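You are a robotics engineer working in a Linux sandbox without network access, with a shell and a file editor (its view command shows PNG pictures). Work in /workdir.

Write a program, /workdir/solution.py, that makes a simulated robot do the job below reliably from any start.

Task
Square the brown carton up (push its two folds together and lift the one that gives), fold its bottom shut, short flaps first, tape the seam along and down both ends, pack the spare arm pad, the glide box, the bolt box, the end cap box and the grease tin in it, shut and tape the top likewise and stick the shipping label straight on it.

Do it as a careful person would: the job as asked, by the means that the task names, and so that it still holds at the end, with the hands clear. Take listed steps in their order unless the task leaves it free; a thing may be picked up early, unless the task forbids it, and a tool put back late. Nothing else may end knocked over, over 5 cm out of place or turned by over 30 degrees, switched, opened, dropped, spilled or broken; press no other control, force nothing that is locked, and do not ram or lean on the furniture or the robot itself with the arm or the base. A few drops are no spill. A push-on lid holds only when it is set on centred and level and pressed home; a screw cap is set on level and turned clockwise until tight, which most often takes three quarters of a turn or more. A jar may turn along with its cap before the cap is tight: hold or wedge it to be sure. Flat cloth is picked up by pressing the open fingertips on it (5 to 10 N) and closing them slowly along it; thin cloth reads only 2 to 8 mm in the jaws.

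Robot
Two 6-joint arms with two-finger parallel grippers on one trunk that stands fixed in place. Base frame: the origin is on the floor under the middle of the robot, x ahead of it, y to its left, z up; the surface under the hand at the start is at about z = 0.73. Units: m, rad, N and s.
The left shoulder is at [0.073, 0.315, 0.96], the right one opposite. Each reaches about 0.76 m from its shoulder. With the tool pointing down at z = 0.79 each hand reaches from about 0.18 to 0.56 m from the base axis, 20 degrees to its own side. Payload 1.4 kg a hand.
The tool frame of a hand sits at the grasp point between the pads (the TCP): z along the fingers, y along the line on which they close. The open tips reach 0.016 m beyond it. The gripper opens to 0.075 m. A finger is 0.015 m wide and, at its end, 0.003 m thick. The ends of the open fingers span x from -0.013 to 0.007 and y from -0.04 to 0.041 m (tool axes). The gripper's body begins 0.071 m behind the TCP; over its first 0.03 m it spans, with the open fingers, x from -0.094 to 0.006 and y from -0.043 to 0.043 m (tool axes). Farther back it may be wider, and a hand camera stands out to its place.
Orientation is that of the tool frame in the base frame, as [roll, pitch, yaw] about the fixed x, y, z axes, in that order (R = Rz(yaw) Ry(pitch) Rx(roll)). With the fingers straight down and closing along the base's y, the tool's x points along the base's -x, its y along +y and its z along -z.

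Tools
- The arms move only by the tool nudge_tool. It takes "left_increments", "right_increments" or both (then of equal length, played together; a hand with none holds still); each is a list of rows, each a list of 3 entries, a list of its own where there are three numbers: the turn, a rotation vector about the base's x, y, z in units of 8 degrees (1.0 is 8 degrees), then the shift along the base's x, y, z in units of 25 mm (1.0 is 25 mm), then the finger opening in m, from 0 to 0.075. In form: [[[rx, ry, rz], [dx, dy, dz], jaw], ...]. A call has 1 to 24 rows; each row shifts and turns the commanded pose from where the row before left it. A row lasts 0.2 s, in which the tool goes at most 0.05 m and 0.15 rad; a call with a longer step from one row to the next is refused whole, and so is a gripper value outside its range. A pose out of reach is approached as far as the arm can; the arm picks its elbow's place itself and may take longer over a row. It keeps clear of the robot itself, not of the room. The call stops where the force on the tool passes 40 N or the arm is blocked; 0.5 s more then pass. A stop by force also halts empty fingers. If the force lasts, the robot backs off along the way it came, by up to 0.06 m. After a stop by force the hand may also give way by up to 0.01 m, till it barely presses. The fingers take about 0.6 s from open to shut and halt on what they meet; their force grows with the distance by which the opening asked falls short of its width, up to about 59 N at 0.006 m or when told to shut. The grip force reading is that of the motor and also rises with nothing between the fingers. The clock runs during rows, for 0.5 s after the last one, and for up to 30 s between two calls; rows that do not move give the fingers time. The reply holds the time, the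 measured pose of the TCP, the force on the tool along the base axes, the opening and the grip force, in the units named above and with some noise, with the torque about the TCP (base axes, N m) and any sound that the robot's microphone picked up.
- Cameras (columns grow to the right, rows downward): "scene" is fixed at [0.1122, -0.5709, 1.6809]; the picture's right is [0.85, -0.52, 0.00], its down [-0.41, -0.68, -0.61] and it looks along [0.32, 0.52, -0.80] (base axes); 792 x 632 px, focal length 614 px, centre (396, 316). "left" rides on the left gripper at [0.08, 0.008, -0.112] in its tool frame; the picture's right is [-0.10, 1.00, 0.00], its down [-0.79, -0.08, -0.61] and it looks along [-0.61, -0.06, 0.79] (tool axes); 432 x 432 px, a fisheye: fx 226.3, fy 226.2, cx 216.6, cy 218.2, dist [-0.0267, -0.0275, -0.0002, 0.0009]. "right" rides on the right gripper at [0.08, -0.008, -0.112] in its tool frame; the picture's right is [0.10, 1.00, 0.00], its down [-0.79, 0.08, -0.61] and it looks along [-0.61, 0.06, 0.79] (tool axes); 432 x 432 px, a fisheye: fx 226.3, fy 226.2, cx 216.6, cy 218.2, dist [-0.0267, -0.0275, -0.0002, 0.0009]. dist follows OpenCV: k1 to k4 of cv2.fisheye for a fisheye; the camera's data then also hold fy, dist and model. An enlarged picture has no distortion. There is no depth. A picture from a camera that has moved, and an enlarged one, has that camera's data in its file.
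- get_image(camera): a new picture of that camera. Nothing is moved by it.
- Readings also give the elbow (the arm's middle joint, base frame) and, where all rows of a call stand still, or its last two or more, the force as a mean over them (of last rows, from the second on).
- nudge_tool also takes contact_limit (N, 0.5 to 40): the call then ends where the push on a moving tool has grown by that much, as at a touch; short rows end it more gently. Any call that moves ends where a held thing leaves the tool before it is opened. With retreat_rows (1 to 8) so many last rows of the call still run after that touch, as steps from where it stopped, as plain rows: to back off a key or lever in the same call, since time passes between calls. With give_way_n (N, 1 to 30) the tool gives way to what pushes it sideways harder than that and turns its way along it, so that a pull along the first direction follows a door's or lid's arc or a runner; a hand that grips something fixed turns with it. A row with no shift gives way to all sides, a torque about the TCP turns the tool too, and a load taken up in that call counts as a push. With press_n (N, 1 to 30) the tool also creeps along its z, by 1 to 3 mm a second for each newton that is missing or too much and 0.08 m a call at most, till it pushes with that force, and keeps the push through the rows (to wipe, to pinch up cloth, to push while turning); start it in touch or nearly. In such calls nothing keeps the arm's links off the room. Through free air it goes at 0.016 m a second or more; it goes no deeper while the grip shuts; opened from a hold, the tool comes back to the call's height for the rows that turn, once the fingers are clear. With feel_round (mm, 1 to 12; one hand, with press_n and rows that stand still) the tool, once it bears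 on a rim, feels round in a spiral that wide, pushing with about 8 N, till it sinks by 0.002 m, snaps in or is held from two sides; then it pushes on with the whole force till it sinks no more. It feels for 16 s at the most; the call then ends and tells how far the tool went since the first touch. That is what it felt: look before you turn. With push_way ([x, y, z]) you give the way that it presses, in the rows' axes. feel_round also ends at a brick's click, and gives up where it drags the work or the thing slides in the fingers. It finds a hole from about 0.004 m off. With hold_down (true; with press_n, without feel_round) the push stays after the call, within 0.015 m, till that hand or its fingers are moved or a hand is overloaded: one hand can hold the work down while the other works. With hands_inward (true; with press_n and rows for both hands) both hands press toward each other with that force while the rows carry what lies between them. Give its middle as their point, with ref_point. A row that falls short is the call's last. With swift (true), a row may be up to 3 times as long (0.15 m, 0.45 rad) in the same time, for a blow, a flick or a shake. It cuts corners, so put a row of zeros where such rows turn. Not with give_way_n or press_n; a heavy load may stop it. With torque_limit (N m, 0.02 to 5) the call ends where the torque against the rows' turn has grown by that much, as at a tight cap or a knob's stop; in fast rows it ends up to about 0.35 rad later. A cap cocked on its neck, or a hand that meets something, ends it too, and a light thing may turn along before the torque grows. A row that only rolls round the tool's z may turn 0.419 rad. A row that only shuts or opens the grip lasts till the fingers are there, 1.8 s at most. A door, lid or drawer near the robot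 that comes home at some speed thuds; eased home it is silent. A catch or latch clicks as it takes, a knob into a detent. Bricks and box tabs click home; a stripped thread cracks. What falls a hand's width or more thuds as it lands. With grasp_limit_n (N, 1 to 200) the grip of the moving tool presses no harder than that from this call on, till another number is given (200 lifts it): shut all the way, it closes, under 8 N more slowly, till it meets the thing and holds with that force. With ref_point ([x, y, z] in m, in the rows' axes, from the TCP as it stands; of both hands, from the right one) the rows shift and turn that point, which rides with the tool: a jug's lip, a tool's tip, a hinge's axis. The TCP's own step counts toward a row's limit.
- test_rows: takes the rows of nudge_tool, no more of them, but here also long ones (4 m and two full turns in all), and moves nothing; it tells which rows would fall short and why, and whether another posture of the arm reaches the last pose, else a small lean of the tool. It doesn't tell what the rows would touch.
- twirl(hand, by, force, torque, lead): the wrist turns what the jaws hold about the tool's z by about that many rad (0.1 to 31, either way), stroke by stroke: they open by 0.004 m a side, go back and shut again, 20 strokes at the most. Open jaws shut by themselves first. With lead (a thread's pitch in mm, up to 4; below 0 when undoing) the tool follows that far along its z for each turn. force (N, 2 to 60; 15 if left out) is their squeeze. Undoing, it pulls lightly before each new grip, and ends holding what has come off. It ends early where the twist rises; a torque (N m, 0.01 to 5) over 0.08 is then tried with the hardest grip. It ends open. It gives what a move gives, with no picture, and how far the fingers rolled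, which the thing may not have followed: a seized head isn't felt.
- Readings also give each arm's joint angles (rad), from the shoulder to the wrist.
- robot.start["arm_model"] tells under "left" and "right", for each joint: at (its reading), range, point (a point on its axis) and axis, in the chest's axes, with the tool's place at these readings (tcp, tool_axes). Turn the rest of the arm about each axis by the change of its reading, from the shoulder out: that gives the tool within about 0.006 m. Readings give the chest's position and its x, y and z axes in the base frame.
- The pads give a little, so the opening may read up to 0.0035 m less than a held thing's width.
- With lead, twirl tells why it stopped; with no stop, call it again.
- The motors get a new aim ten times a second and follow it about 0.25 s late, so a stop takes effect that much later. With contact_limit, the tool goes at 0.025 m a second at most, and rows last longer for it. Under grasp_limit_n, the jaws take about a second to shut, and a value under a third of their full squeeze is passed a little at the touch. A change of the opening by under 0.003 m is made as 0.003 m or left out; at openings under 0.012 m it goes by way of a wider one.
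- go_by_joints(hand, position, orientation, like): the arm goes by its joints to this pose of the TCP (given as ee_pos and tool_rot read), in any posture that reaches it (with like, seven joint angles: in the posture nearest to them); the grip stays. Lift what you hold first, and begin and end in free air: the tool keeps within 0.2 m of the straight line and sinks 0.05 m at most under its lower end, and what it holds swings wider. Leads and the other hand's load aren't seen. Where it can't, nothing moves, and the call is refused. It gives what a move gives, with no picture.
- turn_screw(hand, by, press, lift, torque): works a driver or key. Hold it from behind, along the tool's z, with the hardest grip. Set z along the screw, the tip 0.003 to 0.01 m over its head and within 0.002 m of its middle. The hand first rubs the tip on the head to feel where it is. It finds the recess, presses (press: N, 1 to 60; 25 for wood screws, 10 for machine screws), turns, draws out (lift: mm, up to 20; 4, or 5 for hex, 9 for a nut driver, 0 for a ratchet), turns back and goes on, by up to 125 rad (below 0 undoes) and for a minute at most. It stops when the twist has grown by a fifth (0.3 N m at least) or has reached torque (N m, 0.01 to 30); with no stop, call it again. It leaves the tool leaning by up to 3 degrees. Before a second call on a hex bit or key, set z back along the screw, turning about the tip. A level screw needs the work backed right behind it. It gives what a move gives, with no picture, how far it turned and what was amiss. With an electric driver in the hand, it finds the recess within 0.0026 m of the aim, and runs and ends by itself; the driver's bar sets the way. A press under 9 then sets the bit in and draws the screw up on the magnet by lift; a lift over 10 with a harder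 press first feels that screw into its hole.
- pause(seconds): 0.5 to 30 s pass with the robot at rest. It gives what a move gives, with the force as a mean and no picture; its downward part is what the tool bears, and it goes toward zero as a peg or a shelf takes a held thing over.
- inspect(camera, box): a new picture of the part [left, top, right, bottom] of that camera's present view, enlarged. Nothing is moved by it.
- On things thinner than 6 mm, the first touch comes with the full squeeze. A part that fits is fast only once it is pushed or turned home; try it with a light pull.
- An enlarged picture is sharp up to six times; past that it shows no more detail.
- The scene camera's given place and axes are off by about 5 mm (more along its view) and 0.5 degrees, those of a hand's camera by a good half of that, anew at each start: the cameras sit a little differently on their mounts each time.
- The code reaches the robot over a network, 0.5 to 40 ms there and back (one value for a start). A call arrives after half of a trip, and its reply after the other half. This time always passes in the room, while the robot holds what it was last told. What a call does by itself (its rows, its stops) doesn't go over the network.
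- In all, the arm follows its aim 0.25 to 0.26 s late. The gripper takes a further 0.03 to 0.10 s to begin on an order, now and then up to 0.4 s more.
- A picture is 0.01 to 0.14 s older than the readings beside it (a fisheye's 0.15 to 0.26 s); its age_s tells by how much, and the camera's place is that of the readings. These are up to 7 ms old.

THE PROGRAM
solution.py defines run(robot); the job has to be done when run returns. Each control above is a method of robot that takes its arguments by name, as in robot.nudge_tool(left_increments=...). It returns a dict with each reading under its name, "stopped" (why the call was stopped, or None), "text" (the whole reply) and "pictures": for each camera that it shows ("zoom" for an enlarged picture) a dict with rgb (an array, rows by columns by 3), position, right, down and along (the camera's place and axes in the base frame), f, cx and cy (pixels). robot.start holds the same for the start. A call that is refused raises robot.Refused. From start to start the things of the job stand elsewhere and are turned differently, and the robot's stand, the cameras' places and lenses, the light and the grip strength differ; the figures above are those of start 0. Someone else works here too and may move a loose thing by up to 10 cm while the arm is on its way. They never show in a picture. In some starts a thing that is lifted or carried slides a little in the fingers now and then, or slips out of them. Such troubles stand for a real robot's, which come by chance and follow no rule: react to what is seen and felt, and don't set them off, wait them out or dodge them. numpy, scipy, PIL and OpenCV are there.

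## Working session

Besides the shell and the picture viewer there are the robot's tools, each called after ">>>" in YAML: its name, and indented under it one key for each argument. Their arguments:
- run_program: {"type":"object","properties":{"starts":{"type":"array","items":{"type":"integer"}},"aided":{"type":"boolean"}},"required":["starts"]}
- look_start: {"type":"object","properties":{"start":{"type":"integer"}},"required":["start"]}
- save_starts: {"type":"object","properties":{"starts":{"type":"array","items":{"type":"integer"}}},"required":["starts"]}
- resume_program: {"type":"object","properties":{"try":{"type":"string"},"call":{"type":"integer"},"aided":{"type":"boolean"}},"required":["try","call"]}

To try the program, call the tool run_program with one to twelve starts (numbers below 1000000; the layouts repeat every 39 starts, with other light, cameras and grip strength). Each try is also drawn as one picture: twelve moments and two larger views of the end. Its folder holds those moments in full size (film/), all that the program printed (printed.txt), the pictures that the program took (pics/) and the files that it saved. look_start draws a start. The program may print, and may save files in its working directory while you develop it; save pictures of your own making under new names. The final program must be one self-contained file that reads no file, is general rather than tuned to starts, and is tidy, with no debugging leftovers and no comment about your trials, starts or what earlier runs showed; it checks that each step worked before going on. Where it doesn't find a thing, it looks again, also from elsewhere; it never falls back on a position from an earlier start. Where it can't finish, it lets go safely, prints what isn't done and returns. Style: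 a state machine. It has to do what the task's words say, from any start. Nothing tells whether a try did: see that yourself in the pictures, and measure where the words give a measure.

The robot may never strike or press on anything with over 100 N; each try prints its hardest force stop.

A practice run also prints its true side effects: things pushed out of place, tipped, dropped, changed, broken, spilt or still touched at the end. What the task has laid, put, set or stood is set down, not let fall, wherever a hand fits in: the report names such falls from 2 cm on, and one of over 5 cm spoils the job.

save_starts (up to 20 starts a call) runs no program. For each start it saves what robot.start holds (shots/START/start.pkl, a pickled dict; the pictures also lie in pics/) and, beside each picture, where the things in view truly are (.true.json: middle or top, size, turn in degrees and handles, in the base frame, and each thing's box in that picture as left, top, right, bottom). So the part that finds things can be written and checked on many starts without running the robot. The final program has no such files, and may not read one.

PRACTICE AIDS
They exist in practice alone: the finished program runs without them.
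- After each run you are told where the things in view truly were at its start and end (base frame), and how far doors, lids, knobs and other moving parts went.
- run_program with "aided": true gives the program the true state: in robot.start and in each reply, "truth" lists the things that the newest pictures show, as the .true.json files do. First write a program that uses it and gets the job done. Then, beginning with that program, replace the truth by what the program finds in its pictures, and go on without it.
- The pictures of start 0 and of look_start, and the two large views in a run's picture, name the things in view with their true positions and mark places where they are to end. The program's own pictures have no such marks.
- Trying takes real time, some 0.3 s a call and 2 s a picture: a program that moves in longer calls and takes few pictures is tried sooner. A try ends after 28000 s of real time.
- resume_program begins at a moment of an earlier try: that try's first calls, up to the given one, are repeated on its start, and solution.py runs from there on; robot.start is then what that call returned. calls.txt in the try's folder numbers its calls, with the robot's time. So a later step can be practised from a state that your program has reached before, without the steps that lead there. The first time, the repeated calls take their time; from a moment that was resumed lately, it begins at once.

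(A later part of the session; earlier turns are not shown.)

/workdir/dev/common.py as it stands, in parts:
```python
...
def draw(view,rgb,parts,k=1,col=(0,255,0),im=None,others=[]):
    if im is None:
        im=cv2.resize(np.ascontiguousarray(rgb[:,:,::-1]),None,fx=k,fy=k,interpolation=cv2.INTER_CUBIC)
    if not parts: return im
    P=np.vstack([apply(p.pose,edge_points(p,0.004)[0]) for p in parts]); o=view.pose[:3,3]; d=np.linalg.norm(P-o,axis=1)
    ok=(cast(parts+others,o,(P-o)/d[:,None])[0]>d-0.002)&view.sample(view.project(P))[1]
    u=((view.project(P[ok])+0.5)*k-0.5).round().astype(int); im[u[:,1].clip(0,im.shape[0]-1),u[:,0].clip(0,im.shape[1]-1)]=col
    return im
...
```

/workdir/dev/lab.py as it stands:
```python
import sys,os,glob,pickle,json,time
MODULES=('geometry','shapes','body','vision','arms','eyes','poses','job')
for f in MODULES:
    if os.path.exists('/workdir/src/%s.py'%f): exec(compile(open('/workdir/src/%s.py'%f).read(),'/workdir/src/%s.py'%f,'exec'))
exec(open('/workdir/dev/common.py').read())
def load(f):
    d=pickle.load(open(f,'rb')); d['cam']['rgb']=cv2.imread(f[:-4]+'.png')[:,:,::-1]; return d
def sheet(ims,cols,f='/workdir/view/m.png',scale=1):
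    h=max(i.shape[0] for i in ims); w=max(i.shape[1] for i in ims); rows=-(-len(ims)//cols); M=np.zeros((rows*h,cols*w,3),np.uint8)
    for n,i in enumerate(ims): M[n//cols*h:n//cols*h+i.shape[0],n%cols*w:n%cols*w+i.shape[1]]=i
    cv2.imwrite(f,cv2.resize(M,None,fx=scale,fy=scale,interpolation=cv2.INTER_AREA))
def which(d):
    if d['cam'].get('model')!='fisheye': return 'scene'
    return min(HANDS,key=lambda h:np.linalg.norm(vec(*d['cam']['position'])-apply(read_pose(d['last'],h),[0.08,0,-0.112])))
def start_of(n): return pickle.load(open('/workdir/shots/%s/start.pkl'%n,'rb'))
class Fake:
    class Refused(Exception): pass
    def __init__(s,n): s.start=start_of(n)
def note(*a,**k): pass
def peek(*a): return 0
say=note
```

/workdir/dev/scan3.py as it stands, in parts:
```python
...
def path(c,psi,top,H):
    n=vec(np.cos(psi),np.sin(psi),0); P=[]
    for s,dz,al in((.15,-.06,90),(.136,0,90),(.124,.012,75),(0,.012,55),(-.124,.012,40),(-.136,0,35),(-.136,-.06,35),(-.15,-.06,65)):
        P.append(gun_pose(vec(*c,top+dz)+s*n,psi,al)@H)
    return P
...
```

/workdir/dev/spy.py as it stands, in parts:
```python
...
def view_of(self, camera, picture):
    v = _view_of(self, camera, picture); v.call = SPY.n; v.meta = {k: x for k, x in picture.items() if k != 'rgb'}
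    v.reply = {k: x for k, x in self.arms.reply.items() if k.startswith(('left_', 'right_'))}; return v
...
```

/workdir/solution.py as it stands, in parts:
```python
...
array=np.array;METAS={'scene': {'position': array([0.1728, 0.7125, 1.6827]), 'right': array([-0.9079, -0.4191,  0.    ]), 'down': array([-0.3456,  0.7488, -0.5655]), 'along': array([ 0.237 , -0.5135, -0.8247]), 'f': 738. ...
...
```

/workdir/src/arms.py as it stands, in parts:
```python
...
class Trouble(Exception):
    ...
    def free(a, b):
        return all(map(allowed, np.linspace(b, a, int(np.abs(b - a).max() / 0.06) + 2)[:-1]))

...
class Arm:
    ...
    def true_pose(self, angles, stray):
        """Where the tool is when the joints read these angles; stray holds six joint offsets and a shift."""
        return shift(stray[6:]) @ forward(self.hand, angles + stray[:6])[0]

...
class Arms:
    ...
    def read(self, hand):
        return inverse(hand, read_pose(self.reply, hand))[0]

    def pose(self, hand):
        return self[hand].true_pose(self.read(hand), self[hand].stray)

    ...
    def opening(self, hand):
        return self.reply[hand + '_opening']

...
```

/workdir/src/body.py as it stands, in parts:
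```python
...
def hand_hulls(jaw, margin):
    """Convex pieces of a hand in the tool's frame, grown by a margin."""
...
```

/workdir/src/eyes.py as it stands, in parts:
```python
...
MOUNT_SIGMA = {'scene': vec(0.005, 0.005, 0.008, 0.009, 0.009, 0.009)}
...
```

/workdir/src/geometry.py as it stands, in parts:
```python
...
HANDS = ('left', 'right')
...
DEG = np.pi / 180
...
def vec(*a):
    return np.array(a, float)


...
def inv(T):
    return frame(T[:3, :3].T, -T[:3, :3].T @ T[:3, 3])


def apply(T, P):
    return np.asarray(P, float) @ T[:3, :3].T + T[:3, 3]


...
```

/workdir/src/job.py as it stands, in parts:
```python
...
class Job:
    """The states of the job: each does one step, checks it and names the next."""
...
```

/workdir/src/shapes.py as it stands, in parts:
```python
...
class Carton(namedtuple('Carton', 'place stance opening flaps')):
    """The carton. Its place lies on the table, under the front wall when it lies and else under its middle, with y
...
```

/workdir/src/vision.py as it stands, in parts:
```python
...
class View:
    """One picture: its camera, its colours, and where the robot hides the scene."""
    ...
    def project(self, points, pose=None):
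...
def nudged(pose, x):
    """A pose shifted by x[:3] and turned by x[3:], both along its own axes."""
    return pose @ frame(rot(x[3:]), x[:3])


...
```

```bash
cd /workdir; ls dev; cat dev/common.py | head -40; grep -n "def forward" -A28 src/geometry.py; grep -n "survey" runs/071_start19/log.txt runs/068_start19/log.txt | cut -c1-300
```

```text
body.py
build.py
cams.pkl
carton.py
common.py
d1.py
dd
dry.py
e1.py
e10.py
e11.py
e12.py
e13.py
e14.py
e15.py
e16.py
e17.py
e2.py
e3.py
e4.py
e5.py
e6.py
e7.py
e8.py
e9.py
eye0.py
f1.py
fit1.py
fit2.py
gun.py
job0.py
job1.py
job2.py
kin.py
l
lab.py
layouts.py
map.py
mk.py
montage.py
ov.py
p
q.py
rig0.py
s1.py
s2.py
s3.py
s4.py
s5.py
scan1.py
scan10.py
scan11.py
scan2.py
scan3.py
scan4.py
scan5.py
scan6.py
scan7.py
scan8.py
scan9.py
spy.py
sub.py
t1.py
t10.py
t11.py
t12.py
t2.py
t3.py
t4.py
t5.py
t6.py
t7.py
t8.py
t9.py
truth.py
v
x_probe.py
x_probe2.py
x_probe3.py
np.set_printoptions(precision=3,suppress=True,linewidth=190)
WALLS=('front','left','back','right')
def truth_carton(things, old=None):
    T={t['name'][13:]:t for t in things if t['name'].startswith('brown carton')}
    th=[T[w+' wall']['now'] for w in('left','right') if w+' wall' in T]+[180-T[w+' wall']['now'] for w in('back',) if w+' wall' in T]
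    if not th and not old: return None
    th=np.mean(th)*DEG if th else old[1]
    W=dict(zip(WALLS,wall_frames(th))); A=[];B=[]; fl=dict(old[2]) if old else {}
    for i,w in enumerate(WALLS):
        t=T.get(w+' wall') if w!='front' else T.get('')
        if t: A.append(W[w][:3,3]); B.append(t['centre'])
        for e,n in((-1,'bottom'),(1,'top')):
            t=T.get(f'{w} {n} flap')
            if t:
                a=t['now']*DEG; out=e*np.cos(a)*X+np.sin(a)*Z; inw=np.cos(a)*Z-e*np.sin(a)*X
                F=W[w]@frame(np.column_stack([out,np.cross(inw,out),inw]),e*CREASES[i%2]*X); fl[w,e]=t['now']
                A+=[F[:3,3],apply(F,[FLAP/2,0,0]),F[:3,3]+0.1*np.cross(F[:3,0],F[:3,2])]; B+=[t['pivot'],t['centre'],vec(*t['pivot'])+0.1*vec(*t['axis'])]
    if len(A)<3: return old
    A,B=np.array(A),np.array(B,float); a,b=A.mean(0),B.mean(0)
    R=Rotation.align_vectors(B-b,A-a)[0].as_matrix()
    return frame(R,b-R@a),th,fl
NAMES={'order board':('order board',90),'packing board':('packing board',90),'label feeder':('feeder',90),'shipping label':('label',90),'red tape gun':('gun',0)}
def true_poses(things):
    P={}
    for t in things:
        n,a=NAMES.get(t['name'],(t['name'],0))
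        if n in SHAPES: P[n]=frame(rot(Z*(t.get('yaw',0)+a)*DEG),t['centre'])@shift(0.005*(n=='feeder')*np.sign(np.cos((t.get('yaw',0)+a)*DEG)),0,0 if n in('gun','label') else -SHAPES[n][0].half[2])
    return P
def off(A,B,period=180): return '%5.1f %5.1f %5.1f mm %4.1f deg'%(*(A-B)[:3,3]*1000,((heading(A)-heading(B))/DEG+period/2)%period-period/2)
def draw(view,rgb,parts,k=1,col=(0,255,0),im=None,others=[]):
    if im is None:
        im=cv2.resize(np.ascontiguousarray(rgb[:,:,::-1]),None,fx=k,fy=k,interpolation=cv2.INTER_CUBIC)
    if not parts: return im
    P=np.vstack([apply(p.pose,edge_points(p,0.004)[0]) for p in parts]); o=view.pose[:3,3]; d=np.linalg.norm(P-o,axis=1)
    ok=(cast(parts+others,o,(P-o)/d[:,None])[0]>d-0.002)&view.sample(view.project(P))[1]
    u=((view.project(P[ok])+0.5)*k-0.5).round().astype(int); im[u[:,1].clip(0,im.shape[0]-1),u[:,0].clip(0,im.shape[1]-1)]=col
    return im
_true_poses=true_poses
def true_poses(things):
    P=_true_poses(things)
69:def forward(hand, q):
70-    """Tool frame, and a point and an axis for each joint."""
71-    e, n = vec(np.cos(q[0]), np.sin(q[0]), 0), vec(-np.sin(q[0]), np.cos(q[0]), 0)
72-    way = lambda a: np.sin(a) * e + np.cos(a) * Z
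73-    shoulder = SHOULDER[hand] + SHOULDER_OUT * e
74-    elbow = shoulder + UPPER_ARM * way(q[1])
75-    wrist = elbow + FOREARM * way(q[1] + q[2] - FOREARM_BEND)
76-    d, m = way(q[1] + q[2] + q[3]), way(q[1] + q[2] + q[3] + np.pi / 2)
77-    knuckle = wrist + WRIST_LINK * d
78-    z = np.cos(q[4]) * d + np.sin(q[4]) * n
79-    y = np.cos(q[4]) * n - np.sin(q[4]) * d
80-    x, y = np.cos(q[5]) * m + np.sin(q[5]) * y, np.cos(q[5]) * y - np.sin(q[5]) * m
81-    T = frame(np.column_stack([x, y, z]), knuckle + HAND_LENGTH * z + FINGER_OFFSET * x)
82-    return T, np.array([SHOULDER[hand], shoulder, elbow, wrist, knuckle, knuckle]), np.array([Z, n, n, n, -m, z])
83-
84-
85-def inverse(hand, T):
86-    """Joint angles for a tool frame, and their margin to the nearest limit (below 0: out of reach)."""
87-    x, z = T[:3, 0], T[:3, 2]
88-    k = T[:3, 3] - HAND_LENGTH * z - FINGER_OFFSET * x - SHOULDER[hand]
89-    pan = np.arctan2(k[1], k[0])
90-    e, n = vec(np.cos(pan), np.sin(pan), 0), vec(-np.sin(pan), np.cos(pan), 0)
91-    side = np.arcsin(np.clip(z @ n, -1, 1))
92-    pitch = (np.arctan2(z @ e, z[2]) + 1.0) % (2 * np.pi) - 1.0
93-    d, m = np.sin(pitch) * e + np.cos(pitch) * Z, np.cos(pitch) * e - np.sin(pitch) * Z
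94-    roll = np.arctan2(x @ (np.cos(side) * n - np.sin(side) * d), x @ m)
95-    r, h = k @ e - SHOULDER_OUT - WRIST_LINK * np.sin(pitch), k[2] - WRIST_LINK * np.cos(pitch)
96-    c = (r * r + h * h - UPPER_ARM ** 2 - FOREARM ** 2) / (2 * UPPER_ARM * FOREARM)
97-    bend = np.arccos(np.clip(c, -1, 1))
runs/068_start19/log.txt:1:20 survey met 0.73 gauge  -4.0   1.4  -0.1 mm -0.1 deg | spare -5 1 -1 | glide -4 1 -0 | bolt  -3 1 -1 | end c -3 0 0 | greas -3 1 0 | label -2 1 1 | feede -2 1 0 | order -5 1 -0 | packi -3 -0 -0 | gun -4 1 1
```

```bash
cd /workdir; cat > /tmp/a.py <<'E'
exec(open('/workdir/dev/lab.py').read())
R='/workdir/runs/072_start19/'
d=pickle.load(open(R+'n0199_find.pkl','rb')); st=d['state']
print([ (v[0],v[1]) for v in d['views']]); print(st['arms']['right']['stray']*1000, st['eyes']['mount'])
class Rb(Fake): pass
rb=Fake(19); j=Job(rb)
j.eyes.__dict__.update(st['eyes']); j.eyes.carton=Carton(*st['carton'])
for h in HANDS: j.arms[h].__dict__.update(st['arms'][h])
ims=[];V=[]
for (cam,call,meta,reply),n in zip(d['views'],(230,231)):
    rgb=cv2.imread(glob.glob(R+'pics/%03d_*.png'%n)[0])[:,:,::-1]
    j.arms.reply=dict(reply); v=j.eyes.view_of(cam,dict(meta,rgb=rgb)); V.append(v)
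    parts=j.eyes.parts()
    v0=v.free.copy(); v.free[:]=1
    im=draw(v,rgb,parts,k=2 if cam!='scene' else 1.2)
    k=2 if cam!='scene' else 1.2
    for hull in hand_hulls(j.arms.opening('right'),0):
        u=((v.project(apply(j.arms.pose('right'),hull))+.5)*k-.5).astype(np.int32); cv2.polylines(im,[cv2.convexHull(u)],True,(255,0,255))
    v.free=v0; ims.append(im)
sheet(ims,2)
print(j.arms.pose('right'))
E
python3 /tmp/a.py
```

```text
[('scene', 198), ('right', 199)]
[ 4.192  3.355  0.807 24.932  9.862 34.584  7.022 -0.32   0.272] {'scene': array([ 0.003, -0.001, -0.003, -0.004,  0.009,  0.009]), 'left': array([ 0.001,  0.001, -0.003, -0.002,  0.003,  0.001]), 'right': array([ 0.   ,  0.001, -0.004, -0.005,  0.   ,  0.001])}
[[ 0.245  0.968  0.047  0.368]
 [ 0.946 -0.25   0.207 -0.366]
 [ 0.212 -0.006 -0.977  0.847]
 [ 0.     0.     0.     1.   ]]
```

View /workdir/view/m.png

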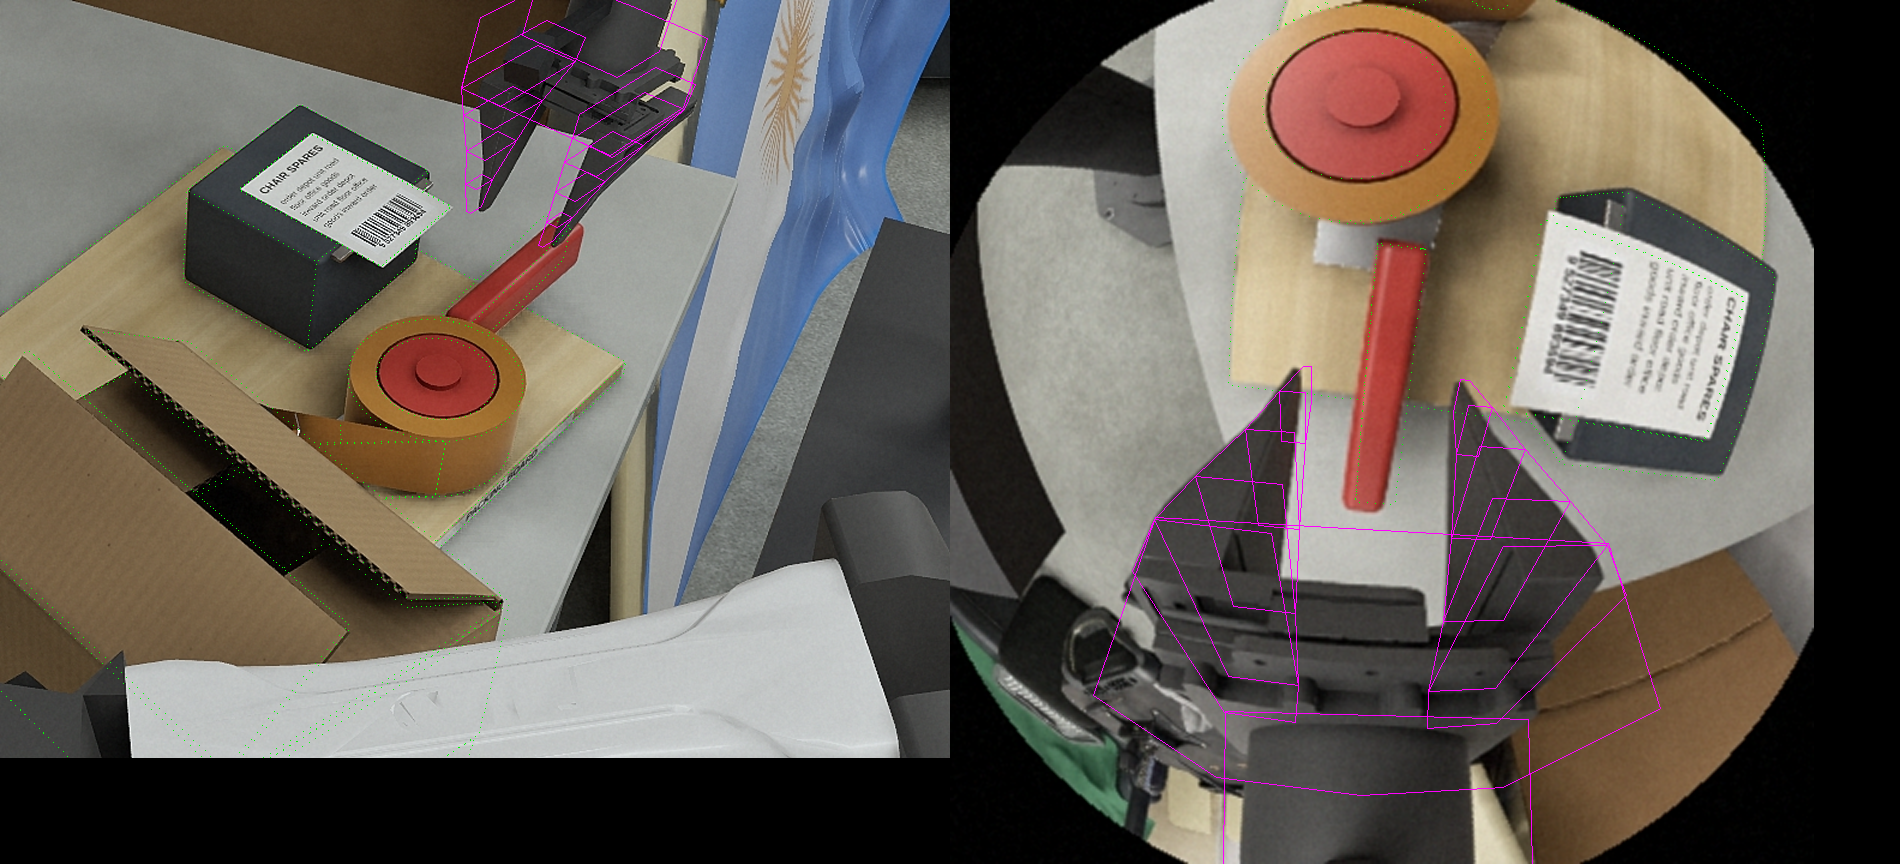

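```bash
cd /workdir; cat >> /tmp/a.py <<'E'
ims=[]
for n,q in ((233,[-27.5,23.9,122.2,36.3,11.4,77.]),(237,[-27.7,23.9,122.3,34.2,11.6,77.2]),(240,[-28.5,26.8,122.5,26.7,14.8,77.4])):
    meta=json.load(open(R+'pics/%03d_zoom.json'%n)); meta=meta.get('camera',meta) if isinstance(meta.get('camera'),dict) else meta
    rgb=cv2.imread(R+'pics/%03d_zoom.png'%n)[:,:,::-1]
    v=j.eyes.view_of('scene',dict(meta,rgb=rgb)); v.free[:]=1; k=2
    im=draw(v,rgb,j.eyes.parts('carton'),k=k)
    T=j.arms['right'].true_pose(np.array(q)*DEG,j.arms['right'].stray); print(T[:3].round(3))
    for hull in hand_hulls(0.05,0):
        u=((v.project(apply(T,hull))+.5)*k-.5).astype(np.int32); cv2.polylines(im,[cv2.convexHull(u)],True,(255,0,255))
    ims.append(im[0:800,550:1200])
sheet(ims,3)
E
python3 /tmp/a.py
```

```text
[('scene', 198), ('right', 199)]
[ 4.192  3.355  0.807 24.932  9.862 34.584  7.022 -0.32   0.272] {'scene': array([ 0.003, -0.001, -0.003, -0.004,  0.009,  0.009]), 'left': array([ 0.001,  0.001, -0.003, -0.002,  0.003,  0.001]), 'right': array([ 0.   ,  0.001, -0.004, -0.005,  0.   ,  0.001])}
[[ 0.245  0.968  0.047  0.368]
 [ 0.946 -0.25   0.207 -0.366]
 [ 0.212 -0.006 -0.977  0.847]
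 [ 0.     0.     0.     1.   ]]
[[ 0.283  0.958  0.033  0.359]
 [ 0.934 -0.284  0.216 -0.364]
 [ 0.217 -0.03  -0.976  0.804]]
[[ 0.283  0.957  0.066  0.366]
 [ 0.935 -0.29   0.203 -0.369]
 [ 0.214  0.004 -0.977  0.803]]
[[ 0.277  0.947  0.16   0.387]
 [ 0.927 -0.308  0.215 -0.375]
 [ 0.253  0.089 -0.963  0.792]]
```

View /workdir/view/m.png

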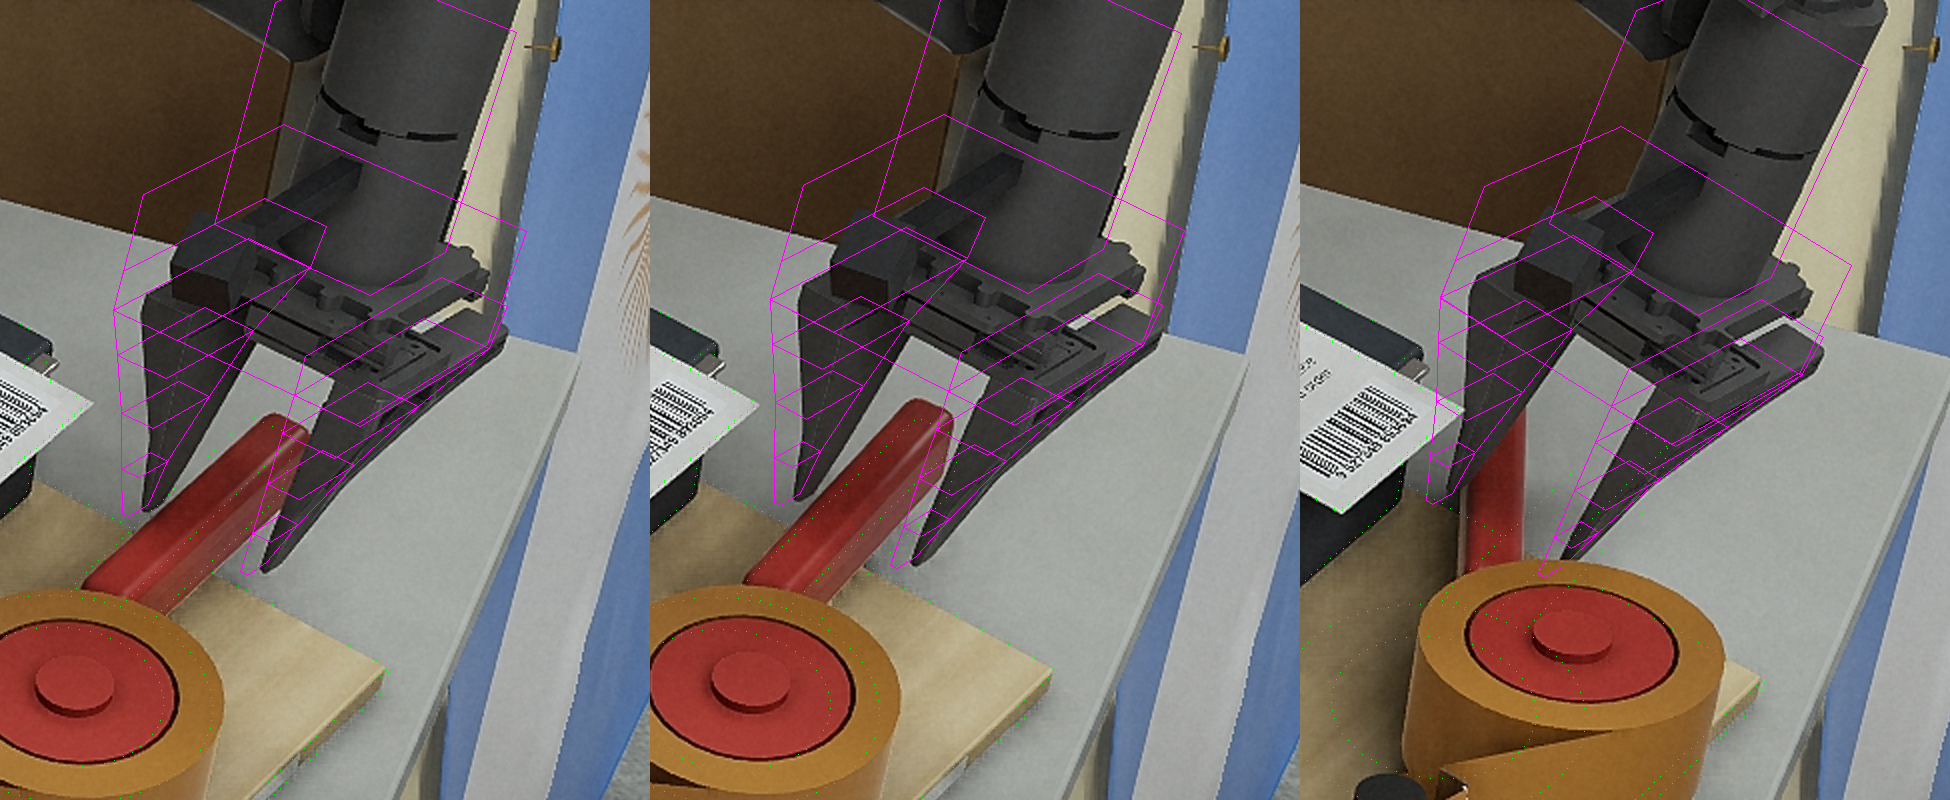

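```bash
cd /workdir; ls runs/*/n00*_survey.pkl; ls runs/068_start19/pics | head -40 | tr '\n' ' '; cat > /tmp/b.py <<'E'
exec(open('/workdir/dev/lab.py').read())
ims=[]
for n in (19,2,5,6):
  R='/workdir/runs/068_start%d/'%n
  d=pickle.load(open(glob.glob(R+'n00*_survey.pkl')[0],'rb'))
  for h in HANDS:
    fs=sorted(glob.glob(R+'pics/*_%s.png'%h))[:7]
    im=np.max([cv2.imread(f) for f in fs],0)
    ims.append(cv2.resize(im[150:290,110:330],None,fx=3,fy=3,interpolation=cv2.INTER_CUBIC))
    print(n,h,d['state']['eyes']['mount'][h]*1000,d['state']['arms'][h]['stray']*1000)
sheet(ims,2)
E
python3 /tmp/b.py
```

```text
runs/062_start15/n0020_survey.pkl
runs/062_start16/n0020_survey.pkl
runs/062_start17/n0020_survey.pkl
runs/064_start12/n0020_survey.pkl
runs/064_start14/n0020_survey.pkl
runs/064_start5/n0020_survey.pkl
runs/064_start6/n0020_survey.pkl
runs/066_start19/n0020_survey.pkl
runs/066_start2/n0020_survey.pkl
runs/066_start5/n0020_survey.pkl
runs/066_start6/n0020_survey.pkl
runs/068_start19/n0020_survey.pkl
runs/068_start2/n0020_survey.pkl
runs/068_start5/n0020_survey.pkl
runs/068_start6/n0020_survey.pkl
000_left.json 000_left.png 000_right.json 000_right.png 000_scene.json 000_scene.png 002_scene.json 002_scene.png 003_left.json 003_left.png 004_right.json 004_right.png 007_left.json 007_left.png 008_right.json 008_right.png 010_left.json 010_left.png 011_right.json 011_right.png 014_left.json 014_left.png 015_right.json 015_right.png 017_left.json 017_left.png 018_right.json 018_right.png 021_left.json 021_left.png 022_right.json 022_right.png 026_zoom.json 026_zoom.png 027_right.json 027_right.png 038_zoom.json 038_zoom.png 039_right.json 039_right.png 19 left [ 1.095  0.528 -2.544 -1.916  3.173  0.766] [ -4.964  -1.364   0.359  31.123  22.525 -30.43    5.878   1.089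  -1.114]
19 right [ 0.169  0.721 -3.683 -5.295  0.216  0.705] [ 4.192  3.355  0.807 24.932  9.862 34.584  7.022 -0.32   0.272]
2 left [ 0.129  0.342 -7.055 -4.54   2.009  1.093] [ -5.604   1.556  -0.754 -41.512  23.43  -14.779  -7.653  -1.817   2.604]
2 right [-2.958 -3.025 -2.515  4.834 -0.946  0.89 ] [  4.808   3.101   0.871  30.766  -6.051 -70.966   6.86    2.689  -0.534]
5 left [ 1.692  0.5   -3.438 -1.413  2.523  1.493] [ -2.623  -0.234  -2.853 -29.981  -0.02   61.701  -7.354  -1.999   1.224]
5 right [-0.248  0.923 -3.043 -3.603 -1.241 -0.062] [ 10.741   2.944   0.972   9.999 -50.262  33.188   3.078   4.984   1.319]
6 left [ 1.383 -0.356 -7.079 -2.906  1.406  0.398] [-1.982 -0.213 -0.673 35.643  2.068 39.735  8.043 -0.684  1.009]
6 right [-0.47   0.263 -1.12  -0.987  3.605  2.391] [  2.12   -0.416  -0.679 -10.135   8.302 -44.017  -2.426   1.017   0.974]
```

View /workdir/view/m.png

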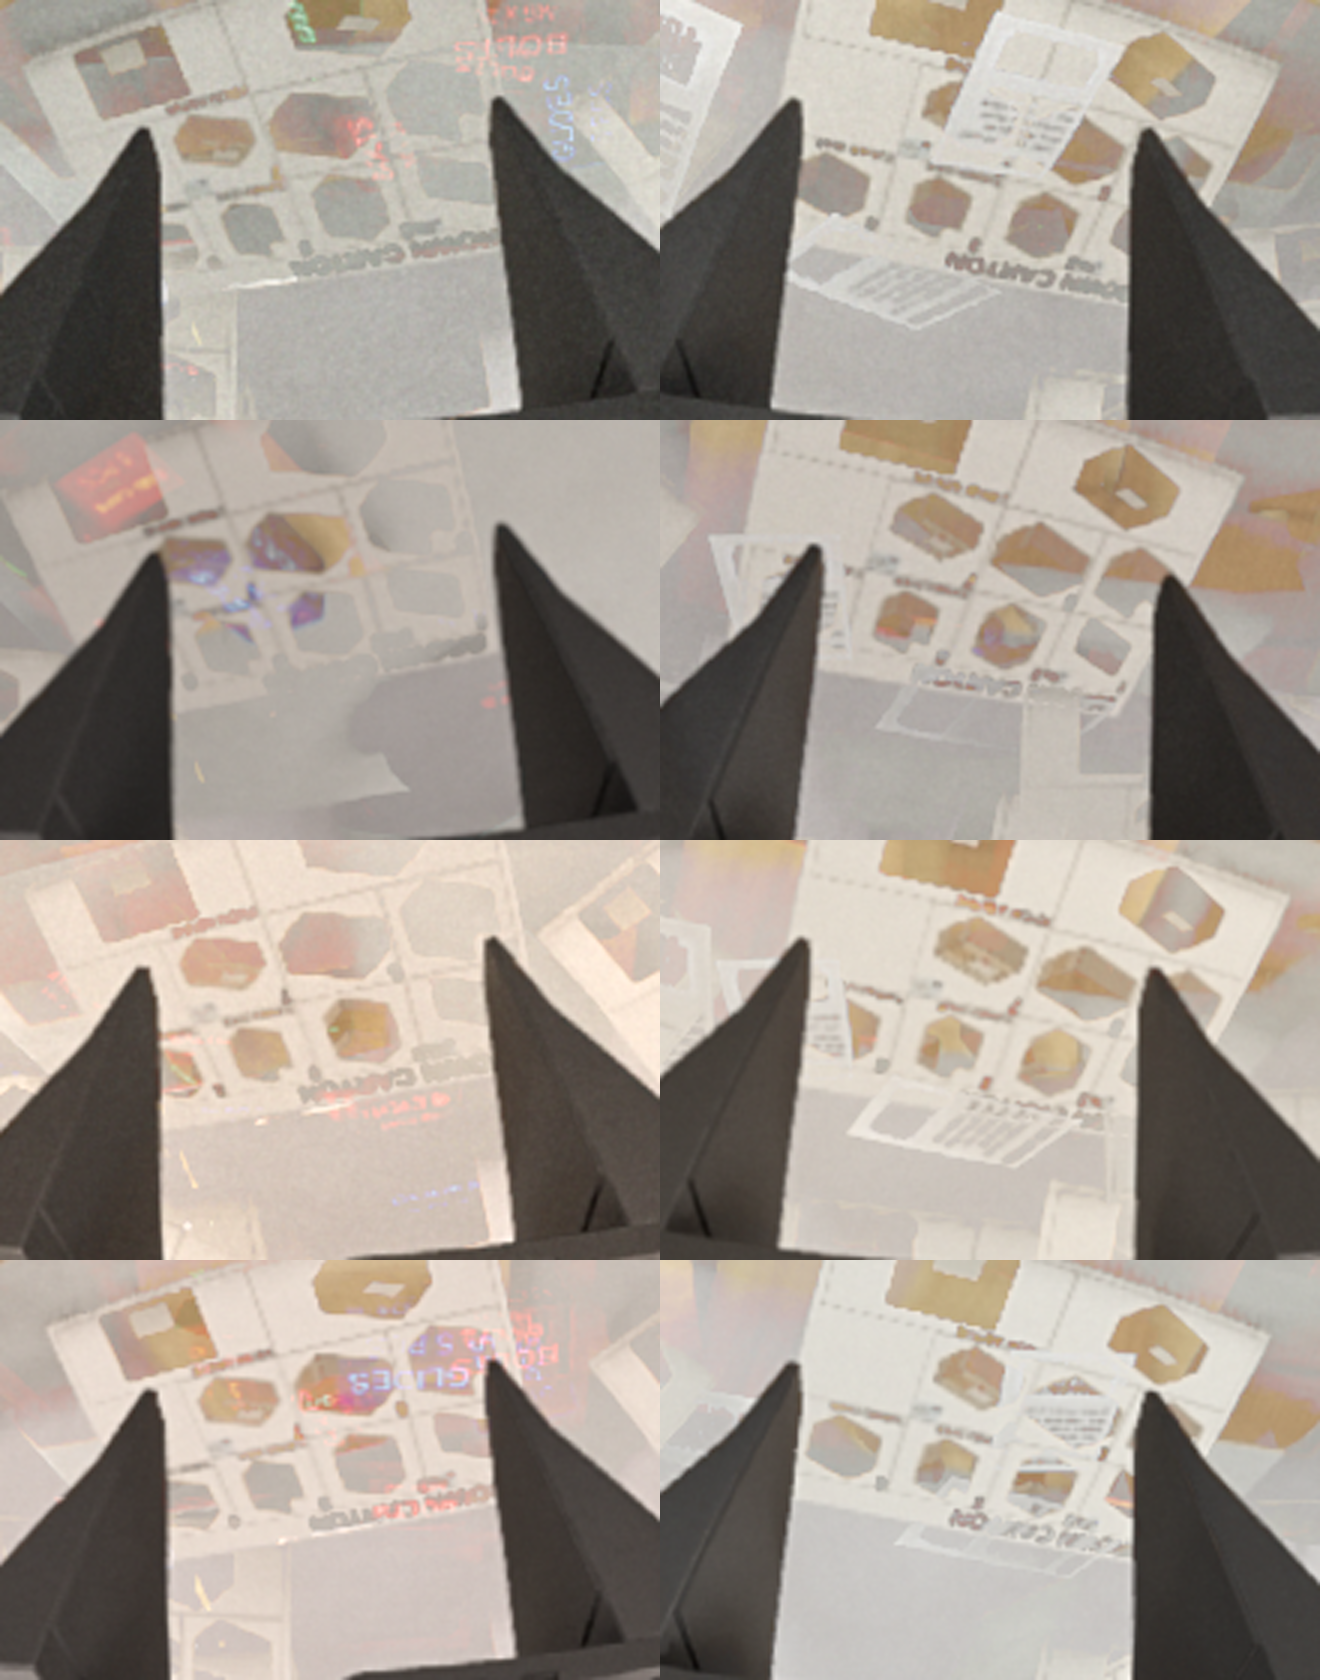

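```bash
cd /workdir; cat > /tmp/b.py <<'E'
exec(open('/workdir/dev/lab.py').read())
from scipy.optimize import least_squares
rows=[]
for f in sorted(glob.glob('/workdir/runs/06[248]*/n0020_survey.pkl')):
  R=os.path.dirname(f)+'/'; n=int(R.split('start')[1][:-1]); d=pickle.load(open(f,'rb'))
  if R.count('064_start5') or R.count('064_start6'): continue
  j=Job(Fake(n)); E=j.eyes
  for h in HANDS:
    fs=sorted(glob.glob(R+'pics/*_%s.png'%h))[1:6]
    meta=[v[2] for v in d['views'] if v[0]==h][0]
    V=[View(dict(meta,rgb=cv2.imread(f)[:,:,::-1])) for f in fs]
    light=np.max([np.exp(v.tints[...,2]) for v in V],0)
    tips=vec(0.005,0,0.016)+np.outer((-1,1),Y)*0.039
    seen=[]
    for u,v in V[0].project(tips,E.fitting[h]).astype(int):
        w=cv2.resize(light[v-20:v+20,u-20:u+20],None,fx=4,fy=4,interpolation=cv2.INTER_CUBIC)
        lo,hi=np.percentile(w,(5,50)); dark=w<(lo+hi)/2
        lab=cv2.connectedComponents(dark.astype(np.uint8))[1]; blob=np.argwhere(lab==np.bincount(lab[-1][dark[-1]]).argmax())
        top=blob[:,0].min(); seen.append(((blob[blob[:,0]<top+8,1].mean()+.5)/4-.5+u-20,top/4-.5+v-20))
    seen=np.array(seen)
    r=least_squares(lambda x:np.r_[(V[0].project(tips,nudged(E.fitting[h],x*MOUNT_SIGMA[h]))-seen).ravel()/0.3,x],np.zeros(6))
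    x=r.x*MOUNT_SIGMA[h]*1000; b=d['state']['eyes']['mount'][h]*1000
    # where the tip middle lies in the camera's frame under both
    p=lambda m:apply(inv(nudged(E.fitting[h],m/1000)),0.016*Z)*1000
    print(n,h[0],x.round(1),b.round(1),(p(x)-p(0*x)).round(1),(p(b)-p(0*x)).round(1),r.fun[:4].round(1)); rows.append(np.r_[p(x)-p(0*x),p(b)-p(0*x)])
rows=np.array(rows); print(rows.mean(0),rows.std(0),(rows[:,:3]-rows[:,3:]).std(0)); print(E.fitting['right'])
E
python3 /tmp/b.py
```

```text
15 l [ 1.1 -0.7  1.1  0.5  1.3 -1.7] [ 0.8 -0.5 -6.  -3.4  0.5 -0.3] [-1.2  0.8 -1. ] [-0.9 -0.   6. ] [ 0.1  0.2 -0.  -0.2]
15 r [-1.1  1.3  1.6 -1.5 -1.7  3.9] [-2.   0.5 -6.8 -6.3 -3.2  0.7] [ 1.3 -1.5 -1.6] [ 2.5 -1.5  6.7] [ 0.  -0.4 -0.1  0.5]
16 l [ 1.1 -0.6  3.4  0.5  0.9  2.3] [ 1.5 -0.7 -4.  -1.7  5.3  4.2] [-1.3  0.7 -3.4] [-2.4  0.5  4. ] [ 0.2 -0.2 -0.1  0.2]
16 r [-0.7  2.6  1.3 -2.5 -0.7 -0.4] [-0.6  0.4 -4.4 -4.5  0.8  0.8] [ 0.8 -3.  -1.4] [ 0.4 -1.1  4.4] [ 0.   0.1 -0.   0. ]
17 l [-2.   0.1 -1.3 -0.1 -1.8 -1.4] [-0.1  0.7 -8.4 -2.   3.6  3. ] [ 2.3 -0.1  1.3] [-0.5 -1.   8.3] [-0.1  0.1  0.  -0.1]
17 r [ 2.6 -2.8  8.8  2.   2.4  0.1] [ 0.8 -0.8  0.4 -1.1  0.4  0.5] [-2.9  3.1 -8.8] [-0.9  0.6 -0.4] [ 0.4 -0.  -0.3 -0.1]
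12 l [-1.  -1.   4.1  1.  -1.9  7.4] [ 0.5 -1.3 -3.4 -1.7  2.   1.2] [ 1.2  1.1 -4. ] [-0.8  1.   3.3] [ 0.1 -0.8 -0.2  0.8]
12 r [-1.3 -0.6  1.2  0.6 -1.  -2.3] [-0.8 -1.3 -4.1  0.3 -4.4 -2.5] [ 1.4  0.6 -1.2] [1.5 1.4 4.1] [ 0.   0.2 -0.1 -0.2]
14 l [-1.  -2.2  1.4  2.  -1.   0.9] [ 0.7 -1.5 -5.4 -0.6  1.7  0.8] [ 1.1  2.5 -1.4] [-1.   1.4  5.4] [ 0.1 -0.2 -0.1  0.1]
14 r [-0.6  3.3 -1.4 -3.  -0.6  0.4] [-1.   1.5 -7.  -6.4 -1.5 -0.7] [ 0.7 -3.8  1.4] [ 1.3 -2.5  6.9] [-0.1  0.   0.1  0.1]
19 l [ 1.3  1.2  4.1 -1.2  1.1  1.3] [ 1.1  0.5 -2.5 -1.9  3.2  0.8] [-1.5 -1.3 -4.1] [-1.6 -0.8  2.5] [ 0.2 -0.1 -0.1  0.2]
19 r [ 2.6  2.1  3.9 -2.1  2.5  0. ] [ 0.2  0.7 -3.7 -5.3  0.2  0.7] [-2.9 -2.4 -3.9] [-0.2 -1.5  3.6] [ 0.2  0.1 -0.1  0. ]
2 l [-2.1  1.6  0.4 -1.5 -2.1  0.1] [ 0.1  0.3 -7.1 -4.5  2.   1.1] [ 2.4 -1.8 -0.5] [-0.5 -1.1  7. ] [-0.1  0.  -0.1  0.1]
2 r [-2.4 -3.7  2.8  3.1 -2.7  2. ] [-3.  -3.  -2.5  4.8 -0.9  0.9] [ 2.8  4.1 -2.8] [3.1 3.8 2.6] [ 0.1 -0.3 -0.2  0.1]
5 l [ 0.   1.3  1.1 -1.2 -0.   0.3] [ 1.7  0.5 -3.4 -1.4  2.5  1.5] [-0.  -1.5 -1.2] [-2.1 -0.7  3.4] [ 0.  -0.  -0.   0.1]
5 r [ 0.9  1.4  2.4 -1.3  1.1 -1.7] [-0.2  0.9 -3.  -3.6 -1.2 -0.1] [-1.  -1.6 -2.4] [ 0.4 -1.5  3. ] [ 0.1  0.2 -0.  -0.2]
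6 l [ 0.7  2.1 -1.  -1.8  0.2  3.1] [ 1.4 -0.4 -7.1 -2.9  1.4  0.4] [-0.7 -2.4  0.9] [-1.6 -0.1  7. ] [-0.1 -0.3  0.1  0.4]
6 r [ 1.5  1.3  5.2 -1.5  1.2  1.9] [-0.5  0.3 -1.1 -1.   3.6  2.4] [-1.7 -1.5 -5.3] [-0.1 -0.4  1.1] [ 0.2 -0.1 -0.2  0.2]
[ 0.04  -0.444 -2.184 -0.182 -0.2    4.387] [1.725 2.122 2.441 1.462 1.426 2.242] [1.634 1.11  1.058]
[[ 0.098 -0.787 -0.609  0.081]
 [ 0.995  0.078  0.06  -0.008]
 [ 0.    -0.612  0.791 -0.111]
 [ 0.     0.     0.     1.   ]]
```

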